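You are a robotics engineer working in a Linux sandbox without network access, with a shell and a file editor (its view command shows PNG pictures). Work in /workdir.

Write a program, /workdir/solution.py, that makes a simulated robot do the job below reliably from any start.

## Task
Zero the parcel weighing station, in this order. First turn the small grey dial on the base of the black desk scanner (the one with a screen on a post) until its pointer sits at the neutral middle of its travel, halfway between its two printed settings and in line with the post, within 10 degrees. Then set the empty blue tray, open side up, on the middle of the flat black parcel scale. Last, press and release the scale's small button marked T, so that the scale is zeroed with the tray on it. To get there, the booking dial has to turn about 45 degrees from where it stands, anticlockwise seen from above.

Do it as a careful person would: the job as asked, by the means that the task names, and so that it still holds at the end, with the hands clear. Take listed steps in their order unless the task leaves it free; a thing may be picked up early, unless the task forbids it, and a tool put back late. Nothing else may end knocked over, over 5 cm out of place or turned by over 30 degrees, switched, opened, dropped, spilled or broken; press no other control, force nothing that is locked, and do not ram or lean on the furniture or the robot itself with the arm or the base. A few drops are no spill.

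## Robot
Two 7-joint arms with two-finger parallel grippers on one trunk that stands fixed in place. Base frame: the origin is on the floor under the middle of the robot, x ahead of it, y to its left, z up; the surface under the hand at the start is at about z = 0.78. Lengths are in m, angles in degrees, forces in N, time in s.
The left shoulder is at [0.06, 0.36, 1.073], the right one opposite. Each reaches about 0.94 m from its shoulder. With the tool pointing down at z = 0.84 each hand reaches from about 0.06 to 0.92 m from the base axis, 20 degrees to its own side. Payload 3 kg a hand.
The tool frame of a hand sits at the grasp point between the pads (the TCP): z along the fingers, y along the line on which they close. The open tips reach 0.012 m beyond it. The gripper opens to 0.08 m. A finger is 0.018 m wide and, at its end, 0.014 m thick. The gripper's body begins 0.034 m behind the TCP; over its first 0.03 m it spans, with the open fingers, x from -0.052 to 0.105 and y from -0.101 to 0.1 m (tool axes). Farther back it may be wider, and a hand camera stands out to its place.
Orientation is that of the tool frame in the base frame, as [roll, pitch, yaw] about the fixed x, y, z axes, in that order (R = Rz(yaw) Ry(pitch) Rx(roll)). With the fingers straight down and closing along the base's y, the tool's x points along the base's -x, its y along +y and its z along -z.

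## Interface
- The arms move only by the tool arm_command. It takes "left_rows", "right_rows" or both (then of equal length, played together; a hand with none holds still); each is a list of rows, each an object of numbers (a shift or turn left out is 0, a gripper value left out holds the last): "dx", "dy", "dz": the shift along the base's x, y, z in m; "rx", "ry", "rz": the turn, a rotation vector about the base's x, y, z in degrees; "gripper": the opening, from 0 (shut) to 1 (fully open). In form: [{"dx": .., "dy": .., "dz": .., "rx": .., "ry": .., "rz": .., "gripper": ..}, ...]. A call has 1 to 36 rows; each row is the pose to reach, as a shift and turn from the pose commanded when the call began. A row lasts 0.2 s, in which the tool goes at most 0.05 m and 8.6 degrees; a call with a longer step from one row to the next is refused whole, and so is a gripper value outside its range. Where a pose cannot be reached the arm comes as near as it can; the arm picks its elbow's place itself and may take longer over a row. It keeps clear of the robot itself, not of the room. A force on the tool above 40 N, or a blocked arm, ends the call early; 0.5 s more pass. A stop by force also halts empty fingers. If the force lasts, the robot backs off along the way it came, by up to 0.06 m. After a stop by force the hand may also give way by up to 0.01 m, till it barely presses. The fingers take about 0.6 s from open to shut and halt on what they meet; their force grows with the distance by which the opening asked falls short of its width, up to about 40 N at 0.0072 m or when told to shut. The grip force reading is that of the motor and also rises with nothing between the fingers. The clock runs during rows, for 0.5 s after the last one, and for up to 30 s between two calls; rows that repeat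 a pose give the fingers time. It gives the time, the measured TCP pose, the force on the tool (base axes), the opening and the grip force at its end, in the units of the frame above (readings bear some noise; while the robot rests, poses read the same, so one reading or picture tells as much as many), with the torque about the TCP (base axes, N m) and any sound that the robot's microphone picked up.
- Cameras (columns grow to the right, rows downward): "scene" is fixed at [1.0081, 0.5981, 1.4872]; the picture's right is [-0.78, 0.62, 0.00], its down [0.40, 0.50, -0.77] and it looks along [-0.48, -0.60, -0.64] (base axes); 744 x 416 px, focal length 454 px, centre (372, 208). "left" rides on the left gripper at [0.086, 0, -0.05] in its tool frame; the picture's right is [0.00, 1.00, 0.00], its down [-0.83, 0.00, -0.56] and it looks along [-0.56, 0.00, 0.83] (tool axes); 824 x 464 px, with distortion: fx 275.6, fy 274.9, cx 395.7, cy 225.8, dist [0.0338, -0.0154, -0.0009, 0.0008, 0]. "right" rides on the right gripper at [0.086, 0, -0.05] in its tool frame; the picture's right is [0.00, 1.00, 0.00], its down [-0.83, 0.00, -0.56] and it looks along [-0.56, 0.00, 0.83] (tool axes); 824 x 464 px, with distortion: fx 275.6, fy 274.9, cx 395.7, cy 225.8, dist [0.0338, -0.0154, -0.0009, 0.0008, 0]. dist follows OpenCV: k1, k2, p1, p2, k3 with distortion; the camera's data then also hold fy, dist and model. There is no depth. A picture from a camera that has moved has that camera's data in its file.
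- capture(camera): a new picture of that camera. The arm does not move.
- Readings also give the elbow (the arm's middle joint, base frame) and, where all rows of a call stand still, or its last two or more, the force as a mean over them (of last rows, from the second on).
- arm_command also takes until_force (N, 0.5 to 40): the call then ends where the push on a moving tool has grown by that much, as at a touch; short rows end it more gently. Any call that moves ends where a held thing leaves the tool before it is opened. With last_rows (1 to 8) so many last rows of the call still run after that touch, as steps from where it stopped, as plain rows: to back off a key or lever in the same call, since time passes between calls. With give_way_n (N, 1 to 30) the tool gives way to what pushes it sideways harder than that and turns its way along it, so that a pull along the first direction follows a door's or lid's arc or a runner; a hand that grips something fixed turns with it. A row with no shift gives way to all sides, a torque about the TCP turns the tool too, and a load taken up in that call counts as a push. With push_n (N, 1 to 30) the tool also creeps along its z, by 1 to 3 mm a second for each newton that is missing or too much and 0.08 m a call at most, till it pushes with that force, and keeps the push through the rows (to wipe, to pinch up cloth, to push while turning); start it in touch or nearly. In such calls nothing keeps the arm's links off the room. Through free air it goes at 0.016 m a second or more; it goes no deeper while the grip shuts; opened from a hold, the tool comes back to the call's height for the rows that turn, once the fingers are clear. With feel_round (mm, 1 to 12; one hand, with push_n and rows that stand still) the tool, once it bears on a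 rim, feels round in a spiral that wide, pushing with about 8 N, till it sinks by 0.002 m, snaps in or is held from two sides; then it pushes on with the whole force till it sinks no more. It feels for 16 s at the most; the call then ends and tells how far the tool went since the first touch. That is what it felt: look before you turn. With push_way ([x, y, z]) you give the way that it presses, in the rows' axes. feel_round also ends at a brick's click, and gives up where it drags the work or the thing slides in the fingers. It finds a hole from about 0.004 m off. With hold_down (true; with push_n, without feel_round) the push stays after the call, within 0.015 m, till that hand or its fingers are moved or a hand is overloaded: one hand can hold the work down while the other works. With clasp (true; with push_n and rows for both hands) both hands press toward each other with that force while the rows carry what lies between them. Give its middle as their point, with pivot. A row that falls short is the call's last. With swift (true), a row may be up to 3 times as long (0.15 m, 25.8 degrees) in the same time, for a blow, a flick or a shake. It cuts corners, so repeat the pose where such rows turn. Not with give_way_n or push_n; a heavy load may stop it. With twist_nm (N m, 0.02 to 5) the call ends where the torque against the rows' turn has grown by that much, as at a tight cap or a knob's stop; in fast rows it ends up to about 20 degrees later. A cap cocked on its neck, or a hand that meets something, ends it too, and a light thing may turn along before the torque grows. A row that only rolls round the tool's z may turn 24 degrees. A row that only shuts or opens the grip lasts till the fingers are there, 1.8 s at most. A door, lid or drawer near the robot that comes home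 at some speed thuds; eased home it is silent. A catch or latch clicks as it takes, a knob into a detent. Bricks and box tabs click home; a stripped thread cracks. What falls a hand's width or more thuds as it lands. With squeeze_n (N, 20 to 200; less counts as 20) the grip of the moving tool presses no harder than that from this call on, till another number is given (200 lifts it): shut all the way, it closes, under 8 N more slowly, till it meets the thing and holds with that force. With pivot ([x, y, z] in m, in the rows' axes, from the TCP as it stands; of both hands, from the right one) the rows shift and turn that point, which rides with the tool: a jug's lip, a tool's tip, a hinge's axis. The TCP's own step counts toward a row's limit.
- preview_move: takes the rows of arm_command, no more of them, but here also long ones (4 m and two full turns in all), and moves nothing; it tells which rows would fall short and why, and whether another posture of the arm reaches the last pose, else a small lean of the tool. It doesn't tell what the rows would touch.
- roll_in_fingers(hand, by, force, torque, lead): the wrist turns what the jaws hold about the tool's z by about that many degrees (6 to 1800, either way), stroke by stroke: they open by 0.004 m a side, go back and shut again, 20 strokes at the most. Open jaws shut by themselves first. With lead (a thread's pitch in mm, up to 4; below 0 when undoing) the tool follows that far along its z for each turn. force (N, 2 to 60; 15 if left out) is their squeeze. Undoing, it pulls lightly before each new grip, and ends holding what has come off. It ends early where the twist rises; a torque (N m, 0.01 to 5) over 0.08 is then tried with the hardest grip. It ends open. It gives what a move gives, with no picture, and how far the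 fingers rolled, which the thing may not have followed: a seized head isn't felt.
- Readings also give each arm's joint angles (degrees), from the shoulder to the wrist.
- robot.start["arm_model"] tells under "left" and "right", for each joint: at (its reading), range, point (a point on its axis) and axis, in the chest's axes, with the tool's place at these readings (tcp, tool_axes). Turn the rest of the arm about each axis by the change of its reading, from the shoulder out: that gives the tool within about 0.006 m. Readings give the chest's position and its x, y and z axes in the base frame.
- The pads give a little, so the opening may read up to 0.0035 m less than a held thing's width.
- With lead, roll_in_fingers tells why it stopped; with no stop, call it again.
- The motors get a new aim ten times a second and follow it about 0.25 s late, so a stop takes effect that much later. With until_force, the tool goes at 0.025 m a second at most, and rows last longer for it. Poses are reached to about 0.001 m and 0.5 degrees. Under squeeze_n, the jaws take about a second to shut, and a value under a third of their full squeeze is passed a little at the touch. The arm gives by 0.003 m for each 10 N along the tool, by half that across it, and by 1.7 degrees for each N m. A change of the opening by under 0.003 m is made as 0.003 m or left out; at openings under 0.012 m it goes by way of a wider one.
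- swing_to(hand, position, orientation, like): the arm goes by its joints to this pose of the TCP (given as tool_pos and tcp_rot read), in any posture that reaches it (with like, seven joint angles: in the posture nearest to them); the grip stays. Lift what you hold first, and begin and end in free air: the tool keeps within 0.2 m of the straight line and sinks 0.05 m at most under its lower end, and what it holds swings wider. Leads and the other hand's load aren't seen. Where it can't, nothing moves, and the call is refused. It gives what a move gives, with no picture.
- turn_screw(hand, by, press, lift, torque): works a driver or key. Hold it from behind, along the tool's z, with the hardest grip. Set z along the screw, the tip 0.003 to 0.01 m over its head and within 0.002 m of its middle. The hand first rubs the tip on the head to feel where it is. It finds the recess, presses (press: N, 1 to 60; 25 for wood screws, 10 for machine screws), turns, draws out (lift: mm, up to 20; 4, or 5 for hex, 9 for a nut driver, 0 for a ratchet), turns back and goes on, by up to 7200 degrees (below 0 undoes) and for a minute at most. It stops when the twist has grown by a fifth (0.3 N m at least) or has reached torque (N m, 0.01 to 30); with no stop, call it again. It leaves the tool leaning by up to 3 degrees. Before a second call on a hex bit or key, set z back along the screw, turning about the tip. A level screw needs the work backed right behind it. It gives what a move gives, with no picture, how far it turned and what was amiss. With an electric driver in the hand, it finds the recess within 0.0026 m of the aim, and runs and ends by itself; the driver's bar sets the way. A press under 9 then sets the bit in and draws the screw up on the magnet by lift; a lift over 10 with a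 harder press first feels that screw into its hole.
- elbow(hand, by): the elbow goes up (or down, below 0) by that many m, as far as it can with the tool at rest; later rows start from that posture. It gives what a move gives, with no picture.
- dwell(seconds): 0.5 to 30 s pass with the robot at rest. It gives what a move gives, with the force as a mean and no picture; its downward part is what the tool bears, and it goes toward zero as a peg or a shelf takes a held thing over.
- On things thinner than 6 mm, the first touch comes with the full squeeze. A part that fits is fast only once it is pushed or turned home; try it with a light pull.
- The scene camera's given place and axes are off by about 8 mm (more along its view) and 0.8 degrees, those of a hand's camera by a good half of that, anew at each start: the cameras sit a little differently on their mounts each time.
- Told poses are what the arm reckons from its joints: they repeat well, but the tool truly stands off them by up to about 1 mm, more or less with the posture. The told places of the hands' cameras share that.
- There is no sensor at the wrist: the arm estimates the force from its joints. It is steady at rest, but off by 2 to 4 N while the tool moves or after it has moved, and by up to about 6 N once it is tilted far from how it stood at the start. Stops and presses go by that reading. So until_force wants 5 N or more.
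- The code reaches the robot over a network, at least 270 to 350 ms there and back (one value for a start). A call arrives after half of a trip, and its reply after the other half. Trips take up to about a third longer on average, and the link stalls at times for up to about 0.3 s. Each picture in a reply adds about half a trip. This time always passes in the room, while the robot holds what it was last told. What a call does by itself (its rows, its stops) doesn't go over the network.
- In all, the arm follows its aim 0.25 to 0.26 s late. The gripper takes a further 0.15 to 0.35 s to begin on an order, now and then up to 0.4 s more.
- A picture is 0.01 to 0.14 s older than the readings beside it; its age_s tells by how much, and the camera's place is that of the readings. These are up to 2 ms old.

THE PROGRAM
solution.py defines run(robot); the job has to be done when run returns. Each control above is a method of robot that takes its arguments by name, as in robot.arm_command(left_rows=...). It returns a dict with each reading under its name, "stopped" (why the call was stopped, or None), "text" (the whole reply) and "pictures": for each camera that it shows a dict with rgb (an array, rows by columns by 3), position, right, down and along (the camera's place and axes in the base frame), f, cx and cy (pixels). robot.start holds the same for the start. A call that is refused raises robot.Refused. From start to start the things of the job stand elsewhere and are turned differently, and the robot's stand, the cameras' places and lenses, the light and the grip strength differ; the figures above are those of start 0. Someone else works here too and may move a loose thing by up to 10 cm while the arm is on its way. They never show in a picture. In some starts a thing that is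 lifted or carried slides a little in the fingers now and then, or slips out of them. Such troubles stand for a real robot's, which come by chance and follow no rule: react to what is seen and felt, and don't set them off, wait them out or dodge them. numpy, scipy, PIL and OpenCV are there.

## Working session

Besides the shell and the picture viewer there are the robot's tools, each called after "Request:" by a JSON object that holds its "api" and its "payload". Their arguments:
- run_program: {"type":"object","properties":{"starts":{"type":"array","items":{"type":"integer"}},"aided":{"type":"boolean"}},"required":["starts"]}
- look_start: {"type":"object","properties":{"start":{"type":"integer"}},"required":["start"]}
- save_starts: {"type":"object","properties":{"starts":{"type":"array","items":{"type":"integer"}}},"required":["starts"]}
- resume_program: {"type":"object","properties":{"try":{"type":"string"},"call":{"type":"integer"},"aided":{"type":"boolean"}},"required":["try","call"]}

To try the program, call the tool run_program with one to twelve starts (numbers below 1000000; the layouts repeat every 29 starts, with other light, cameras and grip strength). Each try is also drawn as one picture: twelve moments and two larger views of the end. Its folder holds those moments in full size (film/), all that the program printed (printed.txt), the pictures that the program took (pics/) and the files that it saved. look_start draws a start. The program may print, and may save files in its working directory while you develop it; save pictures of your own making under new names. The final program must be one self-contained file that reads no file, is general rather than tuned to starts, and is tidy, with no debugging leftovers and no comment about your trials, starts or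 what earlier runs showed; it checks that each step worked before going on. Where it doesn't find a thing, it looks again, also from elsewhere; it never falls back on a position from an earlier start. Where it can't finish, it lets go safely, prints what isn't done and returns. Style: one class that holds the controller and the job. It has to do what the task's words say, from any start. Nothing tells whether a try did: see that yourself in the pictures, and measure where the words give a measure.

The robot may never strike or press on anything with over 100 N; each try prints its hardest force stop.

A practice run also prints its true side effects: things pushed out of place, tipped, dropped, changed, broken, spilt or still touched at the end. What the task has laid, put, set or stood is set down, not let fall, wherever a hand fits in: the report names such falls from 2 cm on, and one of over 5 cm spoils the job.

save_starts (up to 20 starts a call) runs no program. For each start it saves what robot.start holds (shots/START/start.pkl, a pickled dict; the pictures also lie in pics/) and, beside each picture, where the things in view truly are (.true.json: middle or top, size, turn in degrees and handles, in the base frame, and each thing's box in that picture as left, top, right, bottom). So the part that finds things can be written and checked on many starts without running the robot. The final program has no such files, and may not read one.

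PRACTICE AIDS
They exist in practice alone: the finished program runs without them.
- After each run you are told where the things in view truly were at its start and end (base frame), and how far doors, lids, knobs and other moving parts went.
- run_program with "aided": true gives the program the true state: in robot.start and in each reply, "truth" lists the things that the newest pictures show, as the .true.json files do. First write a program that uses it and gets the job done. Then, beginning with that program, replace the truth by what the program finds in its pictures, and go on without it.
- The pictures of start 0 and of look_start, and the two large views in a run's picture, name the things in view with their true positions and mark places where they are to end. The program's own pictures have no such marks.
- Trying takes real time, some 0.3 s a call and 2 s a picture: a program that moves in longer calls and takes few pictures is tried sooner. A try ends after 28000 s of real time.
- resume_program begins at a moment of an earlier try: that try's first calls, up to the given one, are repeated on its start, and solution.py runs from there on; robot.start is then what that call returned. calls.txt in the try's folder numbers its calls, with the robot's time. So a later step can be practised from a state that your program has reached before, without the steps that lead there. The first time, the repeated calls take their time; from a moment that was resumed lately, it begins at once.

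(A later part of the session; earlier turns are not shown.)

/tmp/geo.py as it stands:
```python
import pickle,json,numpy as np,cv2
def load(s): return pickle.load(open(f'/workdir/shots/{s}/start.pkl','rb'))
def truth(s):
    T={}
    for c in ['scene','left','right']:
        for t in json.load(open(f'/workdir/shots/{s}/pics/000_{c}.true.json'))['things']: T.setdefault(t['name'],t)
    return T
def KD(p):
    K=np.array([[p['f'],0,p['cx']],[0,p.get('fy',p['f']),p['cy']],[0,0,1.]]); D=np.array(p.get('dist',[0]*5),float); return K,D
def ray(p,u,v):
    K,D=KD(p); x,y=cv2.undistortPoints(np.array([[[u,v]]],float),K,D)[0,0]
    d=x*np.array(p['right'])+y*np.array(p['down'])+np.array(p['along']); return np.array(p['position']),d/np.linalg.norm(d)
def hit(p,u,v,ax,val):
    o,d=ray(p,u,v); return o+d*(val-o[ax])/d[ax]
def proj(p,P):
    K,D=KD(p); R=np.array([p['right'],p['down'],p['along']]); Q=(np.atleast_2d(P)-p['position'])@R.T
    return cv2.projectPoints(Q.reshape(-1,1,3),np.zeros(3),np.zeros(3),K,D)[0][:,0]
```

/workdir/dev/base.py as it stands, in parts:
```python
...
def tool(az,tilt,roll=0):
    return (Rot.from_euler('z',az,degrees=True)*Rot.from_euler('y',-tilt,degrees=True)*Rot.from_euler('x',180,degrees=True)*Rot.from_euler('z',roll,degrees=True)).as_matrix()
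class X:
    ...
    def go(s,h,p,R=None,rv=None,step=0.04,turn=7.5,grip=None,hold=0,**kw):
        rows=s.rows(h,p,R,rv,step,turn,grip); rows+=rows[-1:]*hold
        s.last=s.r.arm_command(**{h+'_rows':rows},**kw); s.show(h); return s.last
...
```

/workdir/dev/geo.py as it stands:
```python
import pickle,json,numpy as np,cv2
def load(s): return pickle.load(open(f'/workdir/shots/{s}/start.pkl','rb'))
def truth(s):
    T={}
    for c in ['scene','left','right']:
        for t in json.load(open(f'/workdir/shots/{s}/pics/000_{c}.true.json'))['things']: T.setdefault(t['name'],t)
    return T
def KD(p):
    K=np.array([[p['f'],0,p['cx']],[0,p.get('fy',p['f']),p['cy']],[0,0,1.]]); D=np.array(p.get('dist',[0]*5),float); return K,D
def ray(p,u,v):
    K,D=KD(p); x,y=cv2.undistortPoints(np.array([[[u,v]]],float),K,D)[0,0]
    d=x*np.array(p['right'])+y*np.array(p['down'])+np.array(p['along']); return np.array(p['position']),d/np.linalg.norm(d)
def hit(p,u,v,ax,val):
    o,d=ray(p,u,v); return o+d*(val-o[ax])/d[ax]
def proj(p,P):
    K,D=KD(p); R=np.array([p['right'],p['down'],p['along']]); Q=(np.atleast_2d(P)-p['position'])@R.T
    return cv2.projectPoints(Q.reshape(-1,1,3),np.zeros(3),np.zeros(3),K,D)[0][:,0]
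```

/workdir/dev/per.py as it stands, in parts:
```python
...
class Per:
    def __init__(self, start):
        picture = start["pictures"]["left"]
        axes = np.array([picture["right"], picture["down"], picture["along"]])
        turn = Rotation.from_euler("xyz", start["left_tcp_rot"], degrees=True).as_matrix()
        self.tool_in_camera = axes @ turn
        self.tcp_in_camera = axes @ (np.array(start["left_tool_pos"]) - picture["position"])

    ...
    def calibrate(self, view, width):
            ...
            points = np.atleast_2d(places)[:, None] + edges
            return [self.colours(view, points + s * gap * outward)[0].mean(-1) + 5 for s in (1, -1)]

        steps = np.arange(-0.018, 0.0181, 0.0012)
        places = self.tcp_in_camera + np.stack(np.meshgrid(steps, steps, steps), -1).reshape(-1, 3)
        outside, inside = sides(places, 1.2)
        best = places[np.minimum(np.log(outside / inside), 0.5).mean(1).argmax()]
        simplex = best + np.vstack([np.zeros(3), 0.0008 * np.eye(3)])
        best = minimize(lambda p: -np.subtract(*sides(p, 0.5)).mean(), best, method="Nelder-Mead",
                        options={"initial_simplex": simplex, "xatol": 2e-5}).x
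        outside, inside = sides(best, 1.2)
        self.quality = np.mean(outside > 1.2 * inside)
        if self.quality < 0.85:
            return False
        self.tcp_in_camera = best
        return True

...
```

View /workdir/v/a.png

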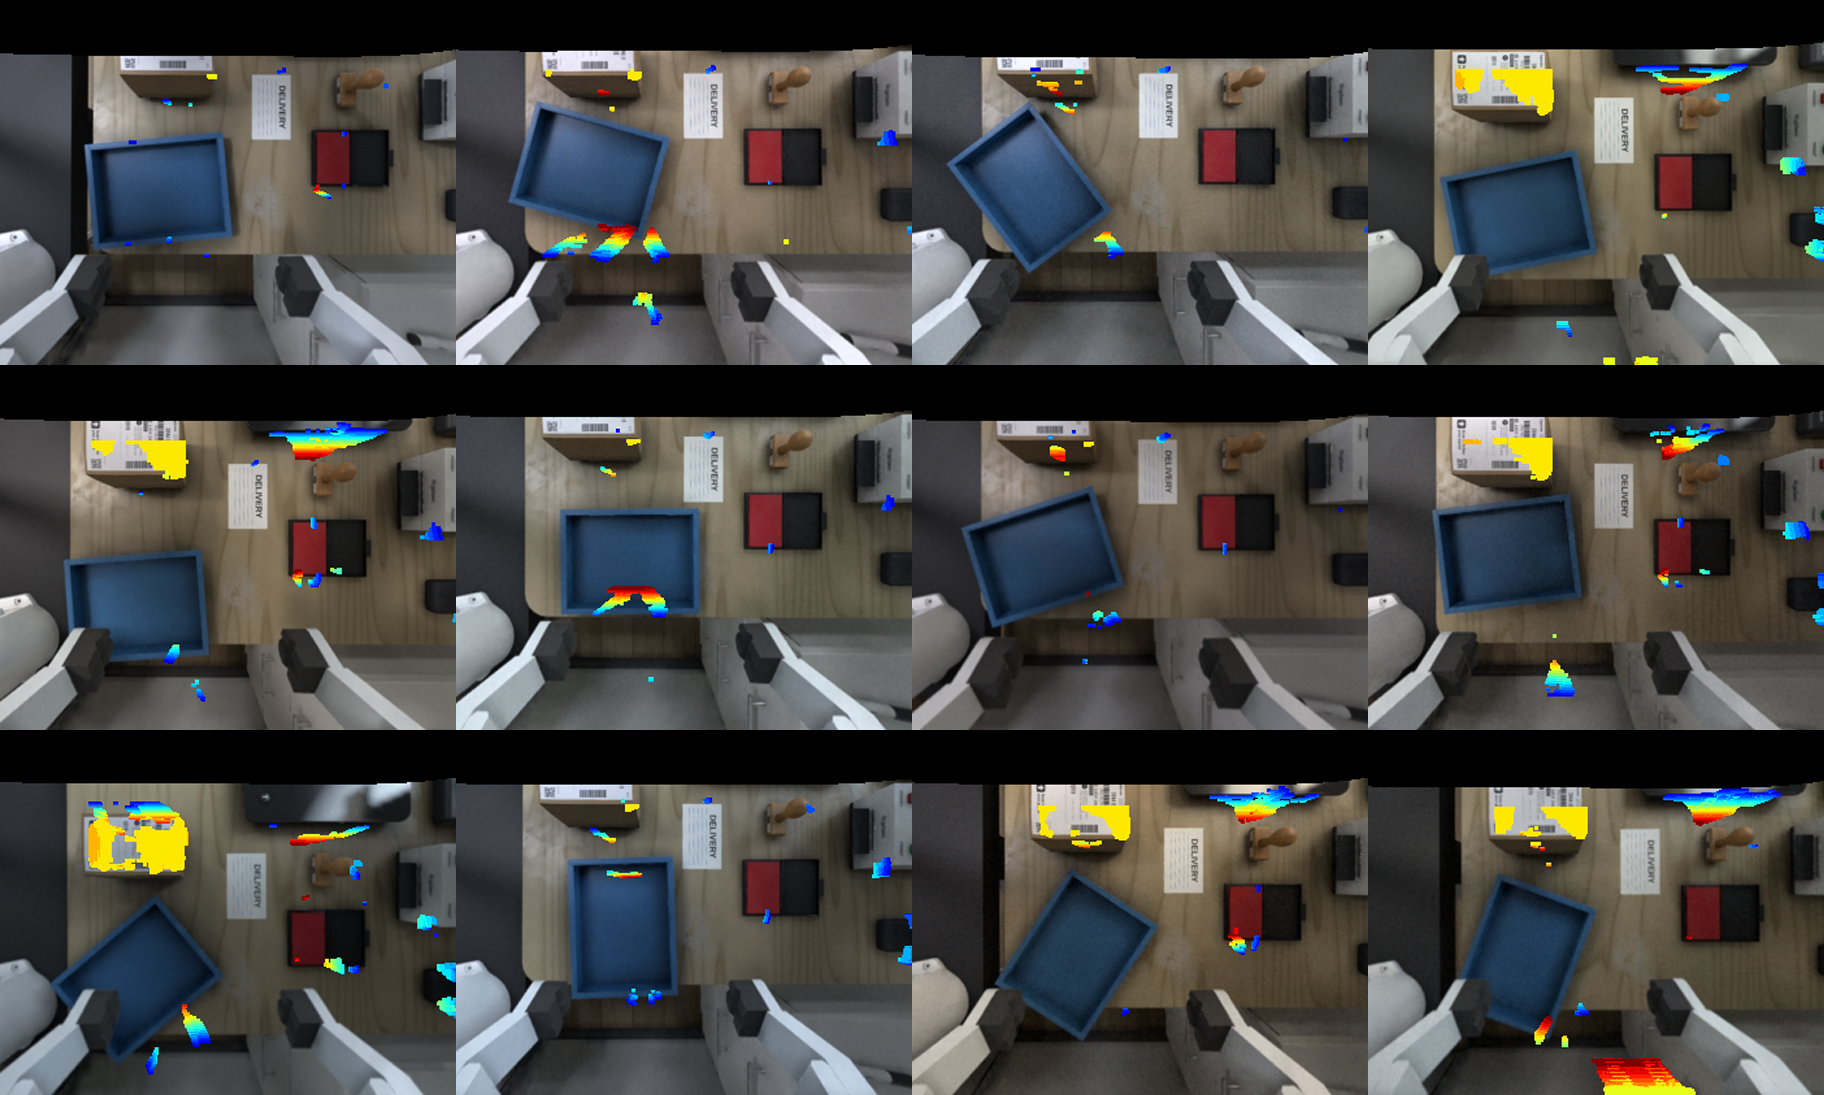

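View /workdir/v/b.png

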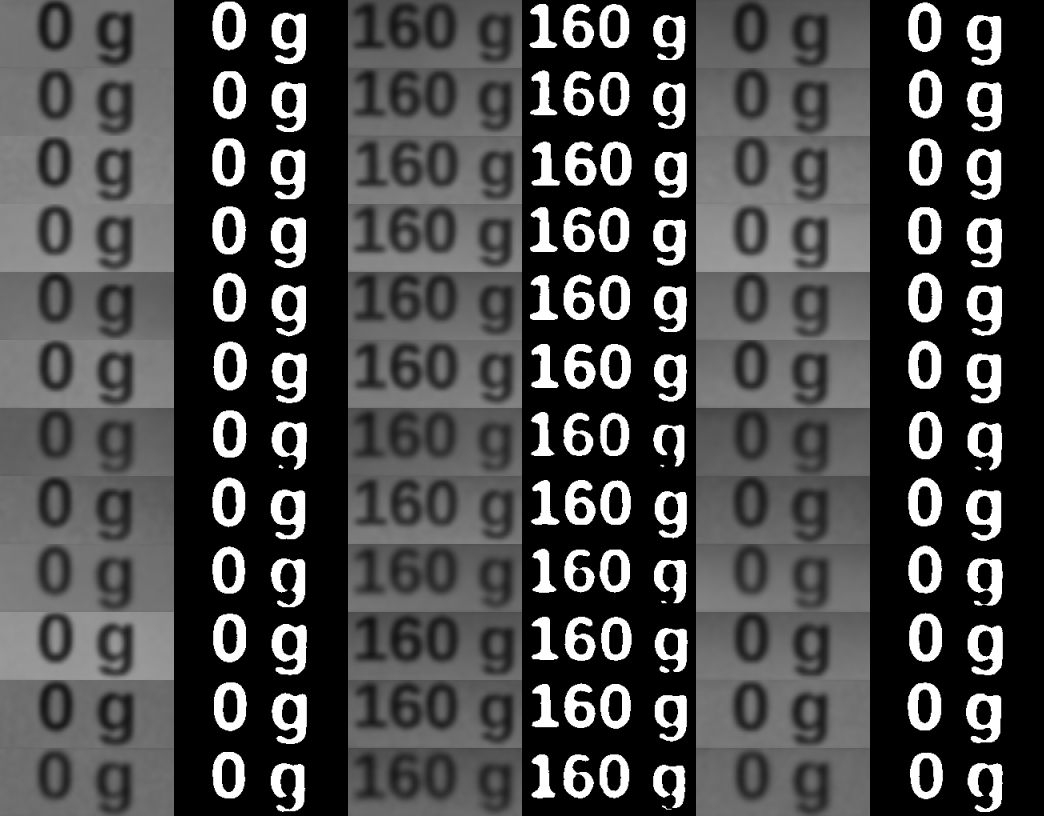

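```bash
cd /workdir && cp solution.py dev/collect.py && cat > solution.py <<'E'
"""Zero the parcel weighing station: centre the scanner's dial, set the tray on the scale, press T.

The left arm does the work and finds everything with its hand camera; the right arm waits at the side.
A pose is (x, y, z, azimuth, tilt): the azimuth is the direction in which the camera's side of the hand
faces, and the tilt leans the fingers from straight down towards it. Lengths in m, angles in degrees.
"""
from types import SimpleNamespace

import cv2
import numpy as np
from scipy.optimize import minimize
from scipy.spatial.transform import Rotation

TABLE = 0.78
TRAVEL = TABLE + 0.15           # the hand passes over the things on the table and under the scanner's head

KEY_LEVEL = TABLE + 0.035       # tops of the scanner's yellow key and red switch
KEY_SPAN = 0.19                 # from the key to the switch
KEYS_AHEAD = 0.010              # from the dial's axis to the line between them
STRIPE_RISE = 0.0195            # the pointer's red stripe above that level
STRIPE_RADIUS = 0.0085          # from the dial's axis to the stripe's middle
DIAL_TOLERANCE = 4.0

PAN_TOP = TABLE + 0.028
DISPLAY = (0.024, 0.0595)
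DISPLAY_TO_PAN = 0.133
DISPLAY_TO_BUTTON = 0.081
BUTTON_TOP = PAN_TOP + 0.003

TRAY = np.array([0.25, 0.19, 0.03])
TRAY_WALL = 0.086               # from the tray's middle to a long wall
GRIP_DEPTH = 0.010              # of the grasp point under the rim
TRAY_TOLERANCE = 0.012

ROW_KEYS = ("dx", "dy", "dz", "rx", "ry", "rz")


class WeighingStation:
    """Moves the arms, reads the pictures and does the three steps of the job."""

    def __init__(self, robot):
        self.robot = robot
        self.reading = robot.start
        picture = robot.start["pictures"]["left"]
        axes = np.array([picture["right"], picture["down"], picture["along"]])
        self.tool_in_camera = axes @ self.attitude().as_matrix()
        self.tcp_in_camera = axes @ (self.pose()[:3] - picture["position"])
        self.scale = None
        self.obstacles = np.zeros((0, 3))
        self.holding = False
        self.done = {"the dial at its middle": False, "the tray on the scale": False, "the scale zeroed": False}

    # ---- Geometry

    @staticmethod
    def unit(angle):
        return np.array([np.cos(np.radians(angle)), np.sin(np.radians(angle))])

    @staticmethod
    def bearing(vector):
        return np.degrees(np.arctan2(vector[1], vector[0]))

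    @staticmethod
    def wrap(angle, period=360):
        return (angle + period / 2) % period - period / 2

    def axes(self, heading):
        """Rows: the level directions along the heading and to its left."""
        return np.array([self.unit(heading), self.unit(heading + 90)])

    # ---- Motion

    def attitude(self, hand="left"):
        return Rotation.from_euler("xyz", self.reading[f"{hand}_tcp_rot"], degrees=True)

    def pose(self, hand="left"):
        """The measured pose, with the azimuth between -90 and 270, as the wrist can turn."""
        _, closing, fingers = self.attitude(hand).as_matrix().T
        azimuth = self.bearing(closing) + 90
        tilt = np.degrees(np.arctan2(fingers[:2] @ self.unit(azimuth), -fingers[2]))
        return np.array([*self.reading[f"{hand}_tool_pos"], azimuth, tilt])

    def move(self, goal, step=0.04, grip=None, hold=0, hand="left", **options):
        """Go straight to a pose. False where a touch that was felt for, or the loss of the load, ends the move."""
        now, goal = self.pose(hand), np.array(goal, float)
        count = max(1, np.linalg.norm((goal - now)[:3]) / step, np.linalg.norm((goal - now)[3:]) / 7)
        path = np.linspace(now, goal, int(np.ceil(count)) + 1)[1:]
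        path = np.vstack([path, *[goal] * hold])
        for part in np.array_split(path, int(np.ceil(len(path) / 24))):
            turns = Rotation.from_euler("ZYX", [(azimuth, -tilt, 180) for azimuth, tilt in part[:, 3:]], degrees=True)
            turns = (turns * self.attitude(hand).inv()).as_rotvec(degrees=True)
            rows = [dict(zip(ROW_KEYS, row)) for row in np.c_[part[:, :3] - self.pose(hand)[:3], turns].tolist()]
            if grip is not None:
                rows = [dict(row, gripper=grip) for row in rows]
            self.reading = self.robot.arm_command(**{f"{hand}_rows": rows}, **options)
            if self.holding and not self.has_wall():
                self.holding = False
                return False
            if self.reading["stopped"]:
                if "until_force" in options:
                    return False
                raise RuntimeError(f"the {hand} arm was stopped: {self.reading['stopped']}")
        if np.linalg.norm((self.pose(hand) - goal)[:3]) > 0.02:
            raise RuntimeError(f"the {hand} hand does not reach {goal[:3].round(2)}")
        return True

    def move_to_height(self, height, **options):
        x, y, _, azimuth, tilt = self.pose()
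        return self.move((x, y, height, azimuth, tilt), **options)

    def set_grip(self, opening, **options):
        self.move(self.pose(), grip=opening, hold=5, **options)

    def travel(self, goal, **options):
        """Go to a pose on the level, so as to stay clear of what is on the table and of the scanner's head."""
        x, y, z, azimuth, tilt = goal
        level = max(TRAVEL, min(z, self.pose()[2]))
        if abs(self.pose()[2] - level) > 0.025:
            self.move_to_height(level)
        if abs(z - level) > 0.025:
            self.move((x, y, level, azimuth, tilt), **options)
        self.move(goal, **options)

    def has_wall(self):
        return 0.001 < self.reading["left_gripper_width"] < 0.009

    # ---- Pictures

    def look(self):
        picture = self.robot.capture(camera="left")["pictures"]["left"]
        axes = np.array([picture["right"], picture["down"], picture["along"]])
        return SimpleNamespace(rgb=cv2.GaussianBlur(picture["rgb"].astype(np.float32), (0, 0), 0.7), lens=picture,
                               axes=axes, origin=self.pose()[:3] - self.tcp_in_camera @ axes)

    def search(self, name, find, poses, go=None):
        """Look from one pose after another until the thing is found."""
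        for pose in poses:
            (go or self.move)(pose)
            found = find(self.look())
            if found is not None:
                return found
        raise RuntimeError(f"{name} was not found")

    @staticmethod
    def colours(view, points):
        """Colours at a grid of points in the camera's axes, and which of the points are in the picture."""
        lens = view.lens
        depth = np.maximum(points[..., 2], 1e-3)
        x, y = points[..., 0] / depth, points[..., 1] / depth
        r2 = np.minimum(x * x + y * y, 4.0)
        k1, k2, p1, p2, k3 = lens.get("dist", np.zeros(5))
        radial = 1 + r2 * (k1 + r2 * (k2 + r2 * k3))
        u = lens["cx"] + lens["f"] * (x * radial + 2 * p1 * x * y + p2 * (r2 + 2 * x * x))
        v = lens["cy"] + lens.get("fy", lens["f"]) * (y * radial + 2 * p2 * x * y + p1 * (r2 + 2 * y * y))
        rows, columns = view.rgb.shape[:2]
        seen = (r2 < 4.0) & (u >= 0) & (u <= columns - 1) & (v >= 0) & (v <= rows - 1)
        rgb = cv2.remap(view.rgb, u.astype(np.float32), v.astype(np.float32), cv2.INTER_LINEAR)
        return rgb * seen[..., None], seen

    def plan(self, view, level, centre, half, cell, heading=0.0):
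        """The picture redrawn as a map of one level: its colours, which cells are seen, and where they lie."""
        grid = np.meshgrid(*(np.arange(-round(h / cell), round(h / cell) + 1) * cell for h in half))
        xy = np.asarray(centre) + np.dstack(grid) @ self.axes(heading)
        points = np.dstack([xy, np.full(xy.shape[:2], level)])
        return (*self.colours(view, (points - view.origin) @ view.axes.T), xy)

    def find_pads(self, view):
        """Fit the outline of the open pads to the picture. Gives the grasp point in the camera's axes."""
        face = 500 * self.reading["left_gripper_width"]
        profile = [(4, 11.5), (-3, 11.5), (-5, 11.4), (-7.5, 10), (-8.7, 7.5), (-8.8, -1), (-8.8, -3), (-8.8, -5)]
        edges, outward = [], []
        for side in (-1, 1):
            edges += [(x, side * face, z) for x, z in profile]
            outward += [(0, -side, 0)] * len(profile)
            for depth in (2, 3.5, 5, 6.5):
                edges += [(7.0, side * (face + depth), 10.5), (-8.8, side * (face + depth), -6.5)]
                outward += [(0.6, 0, 0.8), (-0.6, 0, -0.8)]
        edges, outward = (np.array(mm) / 1000 @ self.tool_in_camera.T for mm in (edges, outward))

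        def beside(places, gap):
            points = np.atleast_2d(places)[:, None] + edges
            return [self.colours(view, points + sign * gap * outward)[0].mean(-1) + 5 for sign in (1, -1)]

        steps = np.linspace(-0.018, 0.018, 31)
        places = self.tcp_in_camera + np.stack(np.meshgrid(steps, steps, steps), -1).reshape(-1, 3)
        outside, inside = beside(places, 1.2)
        best = places[np.minimum(np.log(outside / inside), 0.5).mean(1).argmax()]
        simplex = best + np.vstack([np.zeros(3), 0.0008 * np.eye(3)])
        best = minimize(lambda place: -np.subtract(*beside(place, 0.5)).mean(), best, method="Nelder-Mead",
                        options={"initial_simplex": simplex, "xatol": 2e-5}).x
        outside, inside = beside(best, 1.2)
        return best if np.mean(outside > 1.2 * inside) > 0.8 else None

    @staticmethod
    def spots(strength, xy, size):
        """Middles and strengths of the spots that are about this many cells across."""
        strength = cv2.morphologyEx(cv2.GaussianBlur(strength, (0, 0), size / 10), cv2.MORPH_TOPHAT,
                                    np.ones((3 * size, 3 * size), np.uint8))
        peak = cv2.dilate(strength, np.ones((2 * size + 1, 2 * size + 1), np.uint8))
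        mask = ((strength > 0.5 * peak) & (peak > 8)).astype(np.uint8)
        found = []
        for outline in cv2.findContours(mask, cv2.RETR_EXTERNAL, cv2.CHAIN_APPROX_NONE)[0]:
            spot = cv2.fillConvexPoly(np.zeros_like(mask), cv2.convexHull(outline), 1) > 0
            if 0.2 < spot.sum() / size ** 2 < 3:
                found.append((xy[spot].mean(0), strength[spot].max()))
        return found

    def find_scanner(self, view, centre, half, cell):
        """The scanner's dark panel bears a yellow key and a red switch, with the dial between them."""
        rgb, _, xy = self.plan(view, KEY_LEVEL, centre, half, cell)
        red, green, blue = np.moveaxis(rgb, -1, 0)
        keys = self.spots(np.minimum(red, green) - blue, xy, round(0.018 / cell))
        switches = self.spots(red - np.maximum(green, blue), xy, round(0.018 / cell))
        best, best_score = None, 0.35
        for key, yellowness in keys:
            for switch, redness in switches:
                span, heading = np.linalg.norm(switch - key), self.wrap(self.bearing(switch - key) - 90)
                if abs(span / KEY_SPAN - 1) > 0.12 or abs(heading) > 50:
                    continue
                panel = self.plan(view, KEY_LEVEL, (key + switch) / 2, (0.025, 0.075), 0.002, heading)[0]
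                score = min(yellowness, redness) / (np.percentile(panel.max(-1), 60) + 5)
                if score > best_score:
                    sight = np.append((key + switch) / 2, KEY_LEVEL) - view.origin
                    x, y, level = view.origin + sight * KEY_SPAN / span
                    best = SimpleNamespace(axis=(x, y) - KEYS_AHEAD * self.unit(heading), level=level, heading=heading)
                    best_score = score
        return best

    def find_dial(self, view, near):
        """The dial from close by, with the angle of its pointer, anticlockwise from the line to the post."""
        dial = self.find_scanner(view, near.axis, (0.09, 0.16), 0.0005)
        if dial is None:
            return None
        rgb, _, xy = self.plan(view, dial.level + STRIPE_RISE, dial.axis, (0.022, 0.022), 0.00025)
        redness = rgb[..., 0] - rgb[..., 1:].mean(-1)
        redness -= np.median(redness)
        if redness.max() < 10:
            return None
        _, labels, stats, _ = cv2.connectedComponentsWithStats((redness > 0.45 * redness.max()).astype(np.uint8))
        stripe = xy[labels == 1 + stats[1:, cv2.CC_STAT_AREA].argmax()]
        spread, directions = np.linalg.eigh(np.cov(stripe.T, bias=True))
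        if not 0.008 < np.sqrt(12 * spread[1]) < 0.018 or spread[0] > spread[1] / 6:
            return None
        dial.angle = self.wrap(self.bearing(directions[:, 1]) - dial.heading, 180)
        dial.axis = stripe.mean(0) - STRIPE_RADIUS * self.unit(dial.heading + dial.angle)
        return dial

    def find_scale(self, view):
        """The scale has a pale display on its black top, and the button marked T to the right of that."""
        cell = 0.001
        rgb, _, xy = self.plan(view, PAN_TOP, view.origin[:2], (0.35, 0.45), cell)
        grey = rgb[..., 1]
        mask = grey > np.maximum(0.62 * cv2.dilate(grey, np.ones((15, 15), np.uint8)),
                                 1.5 * cv2.erode(grey, np.ones((25, 25), np.uint8)))
        for outline in cv2.findContours(mask.astype(np.uint8), cv2.RETR_LIST, cv2.CHAIN_APPROX_NONE)[0]:
            middle, size, angle = cv2.minAreaRect(outline)
            if np.abs(np.sort(size) * cell - DISPLAY).max() > 0.004:
                continue
            display = xy[0, 0] + np.array(middle) * cell
            for heading in angle + np.array([0, 180] if size[0] < size[1] else [90, 270]):
                pale = np.median(self.plan(view, PAN_TOP, display, (0.01, 0.026), cell, heading)[0][..., 1])
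                guess = display + DISPLAY_TO_BUTTON * self.unit(heading - 90)
                patch, seen, places = self.plan(view, BUTTON_TOP, guess, (0.011, 0.011), cell / 2, heading)
                dark, white = np.median(patch[..., 1]), patch[..., 1].max()
                if not seen.all() or dark > 0.55 * pale or white < (dark + pale) / 2:
                    continue
                letter = places[patch[..., 1] > (dark + white) / 2]
                if np.ptp(letter, axis=0).max() < 0.012:
                    button = (letter.min(0) + letter.max(0)) / 2
                    heading = self.wrap(self.bearing(button - display) + 90)
                    return SimpleNamespace(display=display, button=button, heading=heading,
                                           pan=display + DISPLAY_TO_PAN * self.unit(heading),
                                           zero=self.shows_zero(view, display, heading))
        return None

    def shows_zero(self, view, display, heading):
        """Whether the display reads "0 g": two characters, the first of them a tall ring."""
        grey = self.plan(view, PAN_TOP, display, (0.027, 0.0105), 0.00025, heading - 90)[0][..., 1]
        ink = 1 - grey / np.maximum(cv2.morphologyEx(grey, cv2.MORPH_CLOSE, np.ones((31, 31), np.uint8)), 1)
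        outlines, nesting = cv2.findContours((ink > 0.5 * ink.max()).astype(np.uint8), cv2.RETR_CCOMP,
                                             cv2.CHAIN_APPROX_SIMPLE)
        boxes = [cv2.boundingRect(outline) for outline in outlines]
        characters = sorted((box, nesting[0, i, 2]) for i, box in enumerate(boxes)
                            if nesting[0, i, 3] < 0 and box[3] > 28)
        if len(characters) != 2:
            return False
        box, hole = characters[0]
        return hole >= 0 and boxes[hole][3] > 0.5 * box[3]

    @staticmethod
    def blueness(rgb):
        """1 for the tray's colour, 0 for any other."""
        red, green, blue = np.moveaxis(rgb, -1, 0)
        return np.clip(((np.minimum(blue, 1.5 * green) - red) / (blue + red + 8) - 0.14) / 0.12, 0, 1)

    def find_tray(self, view, rim, centre, reach, yaws=range(0, 180, 5)):
        """Lay the tray's rim over the blue in the picture: on a coarse grid first, then along its edges."""
        cell = 0.003
        box = tuple(2 * round(side / cell / 2) + 1 for side in TRAY[:2])
        best, best_score = None, 0.08
        for yaw in yaws:
            rgb, seen, xy = self.plan(view, rim, centre, TRAY[:2] / 2 + reach, cell, yaw)
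            score = cv2.boxFilter((2 * self.blueness(rgb) - 1) * seen, -1, box, borderType=cv2.BORDER_CONSTANT)
            score[np.linalg.norm(xy - centre, axis=-1) > reach] = 0
            if score.max() > best_score:
                best, best_score = np.append(xy[np.unravel_index(score.argmax(), score.shape)], yaw), score.max()
        if best is None:
            return None
        run = np.linspace(-0.46, 0.46, 30)
        outward = np.repeat([(1, 0), (-1, 0), (0, 1), (0, -1)], len(run), axis=0)
        outline = (outward / 2 + np.tile(run, 4)[:, None] * np.abs(outward[:, ::-1])) * TRAY[:2]
        across = outline + np.linspace(-0.012, 0.012, 25)[:, None, None] * outward
        slopes = np.c_[outward, outline[:, 0] * outward[:, 1] - outline[:, 1] * outward[:, 0]]
        for _ in range(4):
            points = np.dstack([best[:2] + across @ self.axes(best[2]), np.full(across.shape[:2], rim)])
            rgb, seen = self.colours(view, (points - view.origin) @ view.axes.T)
            blue = self.blueness(rgb)
            sharp = seen.all(0) & (blue[:4].mean(0) > 0.7) & (blue[-4:].mean(0) < 0.3)
            error = (blue.sum(0) - 12.5) * 0.001
            weighted = slopes.T * sharp / np.hypot(1, error / 0.003)
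            step = np.linalg.solve(weighted @ slopes + 1e-3 * np.eye(3), weighted @ error)
            best += np.append(step[:2] @ self.axes(best[2]), np.degrees(step[2]))
        if sharp.reshape(2, -1).sum(1).min() < 3:
            return None
        return SimpleNamespace(centre=best[:2], yaw=best[2], rim=rim)

    def find_obstacles(self, views):
        """Points that stand higher than the tray, from the level at which the views agree."""
        levels = TABLE + np.arange(-0.01, 0.155, 0.005)
        centre = np.mean([view.origin[:2] for view in views], axis=0)
        match = []
        for level in levels:
            colours, seen, places = zip(*(self.plan(view, level, centre, (0.33, 0.28), 0.002) for view in views))
            detail = [grey - cv2.blur(grey, (7, 7)) for grey in np.log(np.mean(colours, -1) + 10)]
            shared = cv2.blur(np.mean(detail, 0) ** 2, (11, 11))
            differing = cv2.blur(np.var(detail, 0), (11, 11))
            inside = cv2.erode(np.all(seen, 0).astype(np.uint8), np.ones((17, 17), np.uint8))
            match.append(inside * shared / (differing + 0.0003))
        match = np.array(match)
        height = levels[match.argmax(0)]
        rival = np.where(np.abs(levels[:, None, None] - height) > 0.022, match, 0).max(0)
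        sure = (match.max(0) > np.maximum(3, 2 * rival)) & (height > TABLE + 0.045) & (height < levels[-1])
        sure = cv2.morphologyEx(sure.astype(np.uint8), cv2.MORPH_OPEN, np.ones((3, 3), np.uint8)) > 0
        return np.c_[places[0][sure], height[sure]]

    # ---- The dial

    def prepare(self):
        """Make room, find the scanner from afar, turn the camera to the front and learn how it sits on the hand."""
        self.move((0.40, -0.66, 1.17, 130, 0), hand="right")
        dial = self.search("the scanner", lambda view: self.find_scanner(view, (0.85, 0.1), (0.3, 0.5), 0.002),
                           [(0.52, 0.22, 1.06, 180, -12), (0.54, 0.08, 1.03, 180, -20), (0.54, 0.34, 1.03, 180, -20),
                            (0.50, -0.10, 1.10, 180, -12)])
        self.move((0.48, 0.33, 1.02, 180, 0), grip=1)
        self.move((0.48, 0.33, 1.02, 0, 0))
        self.tcp_in_camera = self.search("the outline of the pads", self.find_pads,
                                         [(0.50, 0.33, 1.00, 0, 18), (0.50, 0.40, 0.96, 0, 14),
                                          (0.50, 0.27, 0.94, 0, 18), (0.54, 0.36, 1.00, 0, 8)])
        self.scale = self.search("the scale", self.find_scale,
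                                 [(0.54, y, 0.98, 0, 22) for y in (0.2, 0.05, 0.35)] + [(0.60, 0.15, 0.94, 0, 28)])
        return dial

    def by_dial(self, dial, ahead, left, up, tilt=45):
        return (*(dial.axis + (ahead, left) @ self.axes(dial.heading)), dial.level + up, dial.heading, tilt)

    def read_dial(self, dial, ahead, up, tilt):
        poses = [self.by_dial(dial, ahead - back, left, up + back / 2, tilt)
                 for back, left in ((0, 0), (0.015, 0.015), (0.015, -0.015), (0.03, 0))]
        return self.search("the dial's pointer", lambda view: self.find_dial(view, dial), poses,
                           lambda pose: self.move(pose, step=0.015))

    def centre_dial(self, dial):
        """Push the knob's tail out of its detent with one pad, then line the knob up between both."""
        self.travel(self.by_dial(dial, -0.22, 0, 0.105, tilt=25), grip=0.5)
        dial = self.read_dial(dial, -0.11, 0.085, 38)
        dial = self.read_dial(dial, -0.035, 0.05, 45)
        trim = 0.0
        for _ in range(4):
            if abs(dial.angle) <= DIAL_TOLERANCE:
                break
            self.move(self.by_dial(dial, -0.017, 0, 0.021), step=0.006)
            if abs(dial.angle) > 20:
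                side = np.sign(dial.angle)
                self.move(self.by_dial(dial, -0.017, side * 0.005, 0.021), step=0.003)
                self.move(self.by_dial(dial, -0.024, side * 0.014, 0.021), step=0.0015, hold=1)
            else:
                trim += STRIPE_RADIUS * np.radians(dial.angle)
            self.move(self.by_dial(dial, -0.018, trim, 0.021), step=0.004)
            self.set_grip(0, squeeze_n=20)
            self.set_grip(0.5, squeeze_n=200)
            dial = self.read_dial(dial, -0.035, 0.05, 45)
        self.move(self.by_dial(dial, -0.22, 0, 0.105, tilt=25), step=0.03)
        print(f"The dial's pointer is {dial.angle:.1f} degrees from its middle.")
        if abs(dial.angle) > 2 * DIAL_TOLERANCE:
            raise RuntimeError("the dial does not stay at its middle")
        self.done["the dial at its middle"] = True

    # ---- The tray

    def on_scale(self, point):
        return bool(np.all(np.abs(self.axes(self.scale.heading) @ (point - self.scale.pan)) < 0.125))

    def centred(self, tray):
        """Whether the tray lies on the middle of the pan, crosswise, which leaves the button free."""
        return (np.linalg.norm(tray.centre - self.scale.pan) < TRAY_TOLERANCE
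                and abs(self.wrap(tray.yaw - self.scale.heading - 90, 180)) < 6)

    def inspect_scale(self):
        """Look at the scale from above and give the tray, if it is on it. The tray may hide the display."""
        for ahead, left, height in ((0.03, -0.02, 0.95), (0.01, -0.06, 0.94), (0.02, 0.02, 0.93)):
            place = self.scale.display + (ahead, left) @ self.axes(self.scale.heading)
            self.travel((*place, height, self.scale.heading, 22), grip=0)
            view = self.look()
            scale = self.find_scale(view)
            self.scale = scale or self.scale
            tray = self.find_tray(view, PAN_TOP + TRAY[2], self.scale.pan, 0.17)
            if tray and not self.on_scale(tray.centre):
                tray = None
            if scale or (tray and not self.centred(tray)):
                return tray
        raise RuntimeError("the scale's display and button were not found")

    def survey_table(self):
        """Map what stands tall on the free side of the table, and give the tray if it is in sight."""
        views = []
        for x, y in ((0.44, -0.15), (0.36, -0.13), (0.38, -0.21)):
            self.travel((x, y, 1.12, 90, 24), grip=1)
            views.append(self.look())
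        self.obstacles = self.find_obstacles(views)
        return self.find_tray(views[-1], TABLE + TRAY[2], views[-1].origin[:2], 0.3)

    def locate_tray(self, near):
        """Look down on the place where the tray should be, then on the scale and the rest of the table."""
        for place in (near, self.scale.pan, (0.38, -0.2), (0.48, 0.0), (0.4, 0.2)):
            if self.on_scale(place):
                tray = self.inspect_scale()
            else:
                self.travel((*np.clip(place, (0.34, -0.24), (0.48, 0.25)), 1.10, 90, 24), grip=1)
                view = self.look()
                tray = self.find_tray(view, TABLE + TRAY[2], view.origin[:2], 0.3)
            if tray:
                return tray
        raise RuntimeError("the tray was not found")

    def choose_grip(self, tray):
        """The long wall to take and the way round to take it, so that the hand has room."""
        grips = []
        for wall in (tray.yaw + 90, tray.yaw - 90):
            point = tray.centre + TRAY_WALL * self.unit(wall)
            for side in (-1, 1):
                azimuth = 90 + self.wrap(wall + 90 * side - 90)
                if abs(azimuth - 90) > 120:
                    continue
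                ahead, left = self.axes(azimuth) @ (self.obstacles[:, :2] - point).T
                under_hand = (ahead > -0.06) & (ahead < 0.115) & (np.abs(left) < 0.11)
                in_the_way = np.sum(under_hand & (self.obstacles[:, 2] > tray.rim + 0.02))
                cost = in_the_way / 50 + 20 * max(0, 0.29 - point[0]) + 0.3 * side + abs(azimuth - 90) / 360
                grips.append(SimpleNamespace(point=point, azimuth=azimuth, side=side, cost=cost))
        return min(grips, key=lambda grip: grip.cost)

    def still_there(self, tray):
        """Whether a look from where the hand is shows the tray where it was seen last."""
        now = self.find_tray(self.look(), tray.rim, tray.centre, 0.03, tray.yaw + np.array([0, -4, 4]))
        return (now is not None and np.linalg.norm(now.centre - tray.centre) < TRAY_TOLERANCE
                and abs(now.yaw - tray.yaw) < 4)

    def grasp(self, tray, grip):
        """Take the wall between the pads. False where the tray has moved or the pads do not hold it."""
        self.travel((*grip.point, TRAVEL, grip.azimuth, 0), grip=0.6)
        if not self.move((*grip.point, tray.rim + 0.035, grip.azimuth, 0), step=0.01, until_force=12):
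            return False
        if not self.still_there(tray):
            print("The tray has moved.")
            return False
        if not self.move((*grip.point, tray.rim - GRIP_DEPTH, grip.azimuth, 0), step=0.005, until_force=10):
            print("The hand has met something over the tray.")
            return False
        self.set_grip(0)
        self.holding = self.has_wall()
        if not self.holding:
            print("The pads have missed the tray's wall.")
            self.set_grip(0.6)
        return self.holding

    def carry(self, tray, grip):
        """Bring the tray over the pan, along the front of the scale. False where it is lost on the way."""
        ahead, left = self.axes(self.scale.heading)
        goal = self.scale.pan + grip.side * TRAY_WALL * ahead
        azimuth = self.scale.heading + 90
        if tray.rim > PAN_TOP + TRAY[2] / 2:
            height, route = PAN_TOP + 0.045, [goal]
        else:
            lane = goal - 0.16 * ahead
            height, route = TRAVEL, [lane + min(0, (tray.centre - self.scale.pan) @ left + 0.05) * left,
                                     lane - 0.05 * left, goal]
        return (self.move((*grip.point, tray.rim + 0.015, grip.azimuth, 0), step=0.008)
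                and self.move((*grip.point, height, grip.azimuth, 0), step=0.02)
                and all(self.move((*point, height, azimuth, 0), step=0.025) for point in route)
                and self.move((*goal, min(height, PAN_TOP + 0.06), azimuth, 0), step=0.015))

    def set_down(self, surface):
        """Lower the tray until the surface bears it, and only then let go."""
        self.move_to_height(surface + TRAY[2] - GRIP_DEPTH - 0.004, step=0.004, until_force=6)
        self.holding = False
        self.set_grip(0.5)
        self.move_to_height(self.pose()[2] + 0.05, step=0.015)

    def place_tray(self, tray):
        for _ in range(6):
            grip = self.choose_grip(tray)
            print(f"Tray at {tray.centre.round(3)} {tray.yaw:.0f}, grip {grip.azimuth:.0f} {grip.side} {grip.cost:.2f}")
            near = tray.centre
            if self.grasp(tray, grip):
                if self.carry(tray, grip):
                    self.set_down(PAN_TOP)
                    return
                print("The tray has slipped from the fingers.", self.reading["stopped"])
                near = self.pose()[:2] - TRAY_WALL * self.unit(self.pose()[3] - 90 * grip.side)
            tray = self.locate_tray(near)
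        raise RuntimeError("the tray could not be brought to the scale")

    # ---- The button

    def press_tare(self, tray):
        """Press and release T with the shut fingers, unless the tray has moved in the meantime."""
        hover = (*self.scale.button, BUTTON_TOP + 0.035, self.scale.heading, 0)
        self.travel(hover, grip=0)
        if not self.still_there(tray):
            print("The tray has moved on the scale.")
            return False
        touched = not self.move((*self.scale.button, BUTTON_TOP + 0.004, self.scale.heading, 0),
                                step=0.004, hold=2, until_force=7)
        self.move(hover, step=0.015)
        return touched

    # ---- The job

    def zero_with_tray(self):
        """After every action look at the scale afresh; T is pressed last, with the tray on the middle."""
        pressed = False
        for _ in range(12):
            tray = self.inspect_scale()
            placed = tray is not None and self.centred(tray)
            zeroed = placed and pressed and self.scale.zero
            self.done.update({"the tray on the scale": placed, "the scale zeroed": zeroed})
            if zeroed:
                offset = 1000 * np.linalg.norm(tray.centre - self.scale.pan)
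                print(f"The tray is {offset:.0f} mm from the middle of the scale, and the display reads 0 g.")
                return
            if placed:
                pressed = self.press_tare(tray)
            else:
                pressed = False
                self.place_tray(tray or self.survey_table() or self.locate_tray(self.scale.pan))
        raise RuntimeError("the scale does not read zero with the tray on its middle")

    def let_go(self):
        """Put down what is held and take the hand away."""
        if self.holding:
            self.set_down(TABLE)
        self.set_grip(0.6)
        self.travel((0.50, 0.30, 1.0, self.pose()[3], 0))

    def run(self):
        try:
            self.centre_dial(self.prepare())
            self.zero_with_tray()
        except (RuntimeError, self.robot.Refused) as trouble:
            missing = ", ".join(step for step, done in self.done.items() if not done)
            print(f"Not done: {missing} ({trouble}).")
            try:
                self.let_go()
            except (RuntimeError, self.robot.Refused) as trouble:
                print(f"The hand could not be taken away ({trouble}).")


def run(robot):
    WeighingStation(robot).run()
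E
python -c "
import solution,numpy as np
from scipy.spatial.transform import Rotation as R
import sys; sys.path.insert(0,'dev'); from kin import tool
print(np.abs(R.from_euler('ZYX',[33,-20,180],degrees=True).as_matrix()-tool(33,20)).max())
from geo import load
class Rb: start=load(3)
w=solution.WeighingStation(Rb); print(w.pose(),w.pose('right'))
Rb.start['left_tcp_rot']=list(R.from_matrix(tool(-20,30)).as_euler('xyz',degrees=True)); print(w.pose())
Rb.start['left_tcp_rot']=list(R.from_matrix(tool(205,-12)).as_euler('xyz',degrees=True)); print(w.pose())
"
```

```text
2.220446049250313e-16
[5.54100000e-01 4.18500000e-01 1.17050000e+00 1.80100000e+02
 1.39487136e-30] [ 5.34800000e-01 -7.08000000e-02  1.12730000e+00  1.80000000e+02
 -1.71859812e-30]
[  0.5541   0.4185   1.1705 -20.      30.    ]
[  0.5541   0.4185   1.1705 205.     -12.    ]
```

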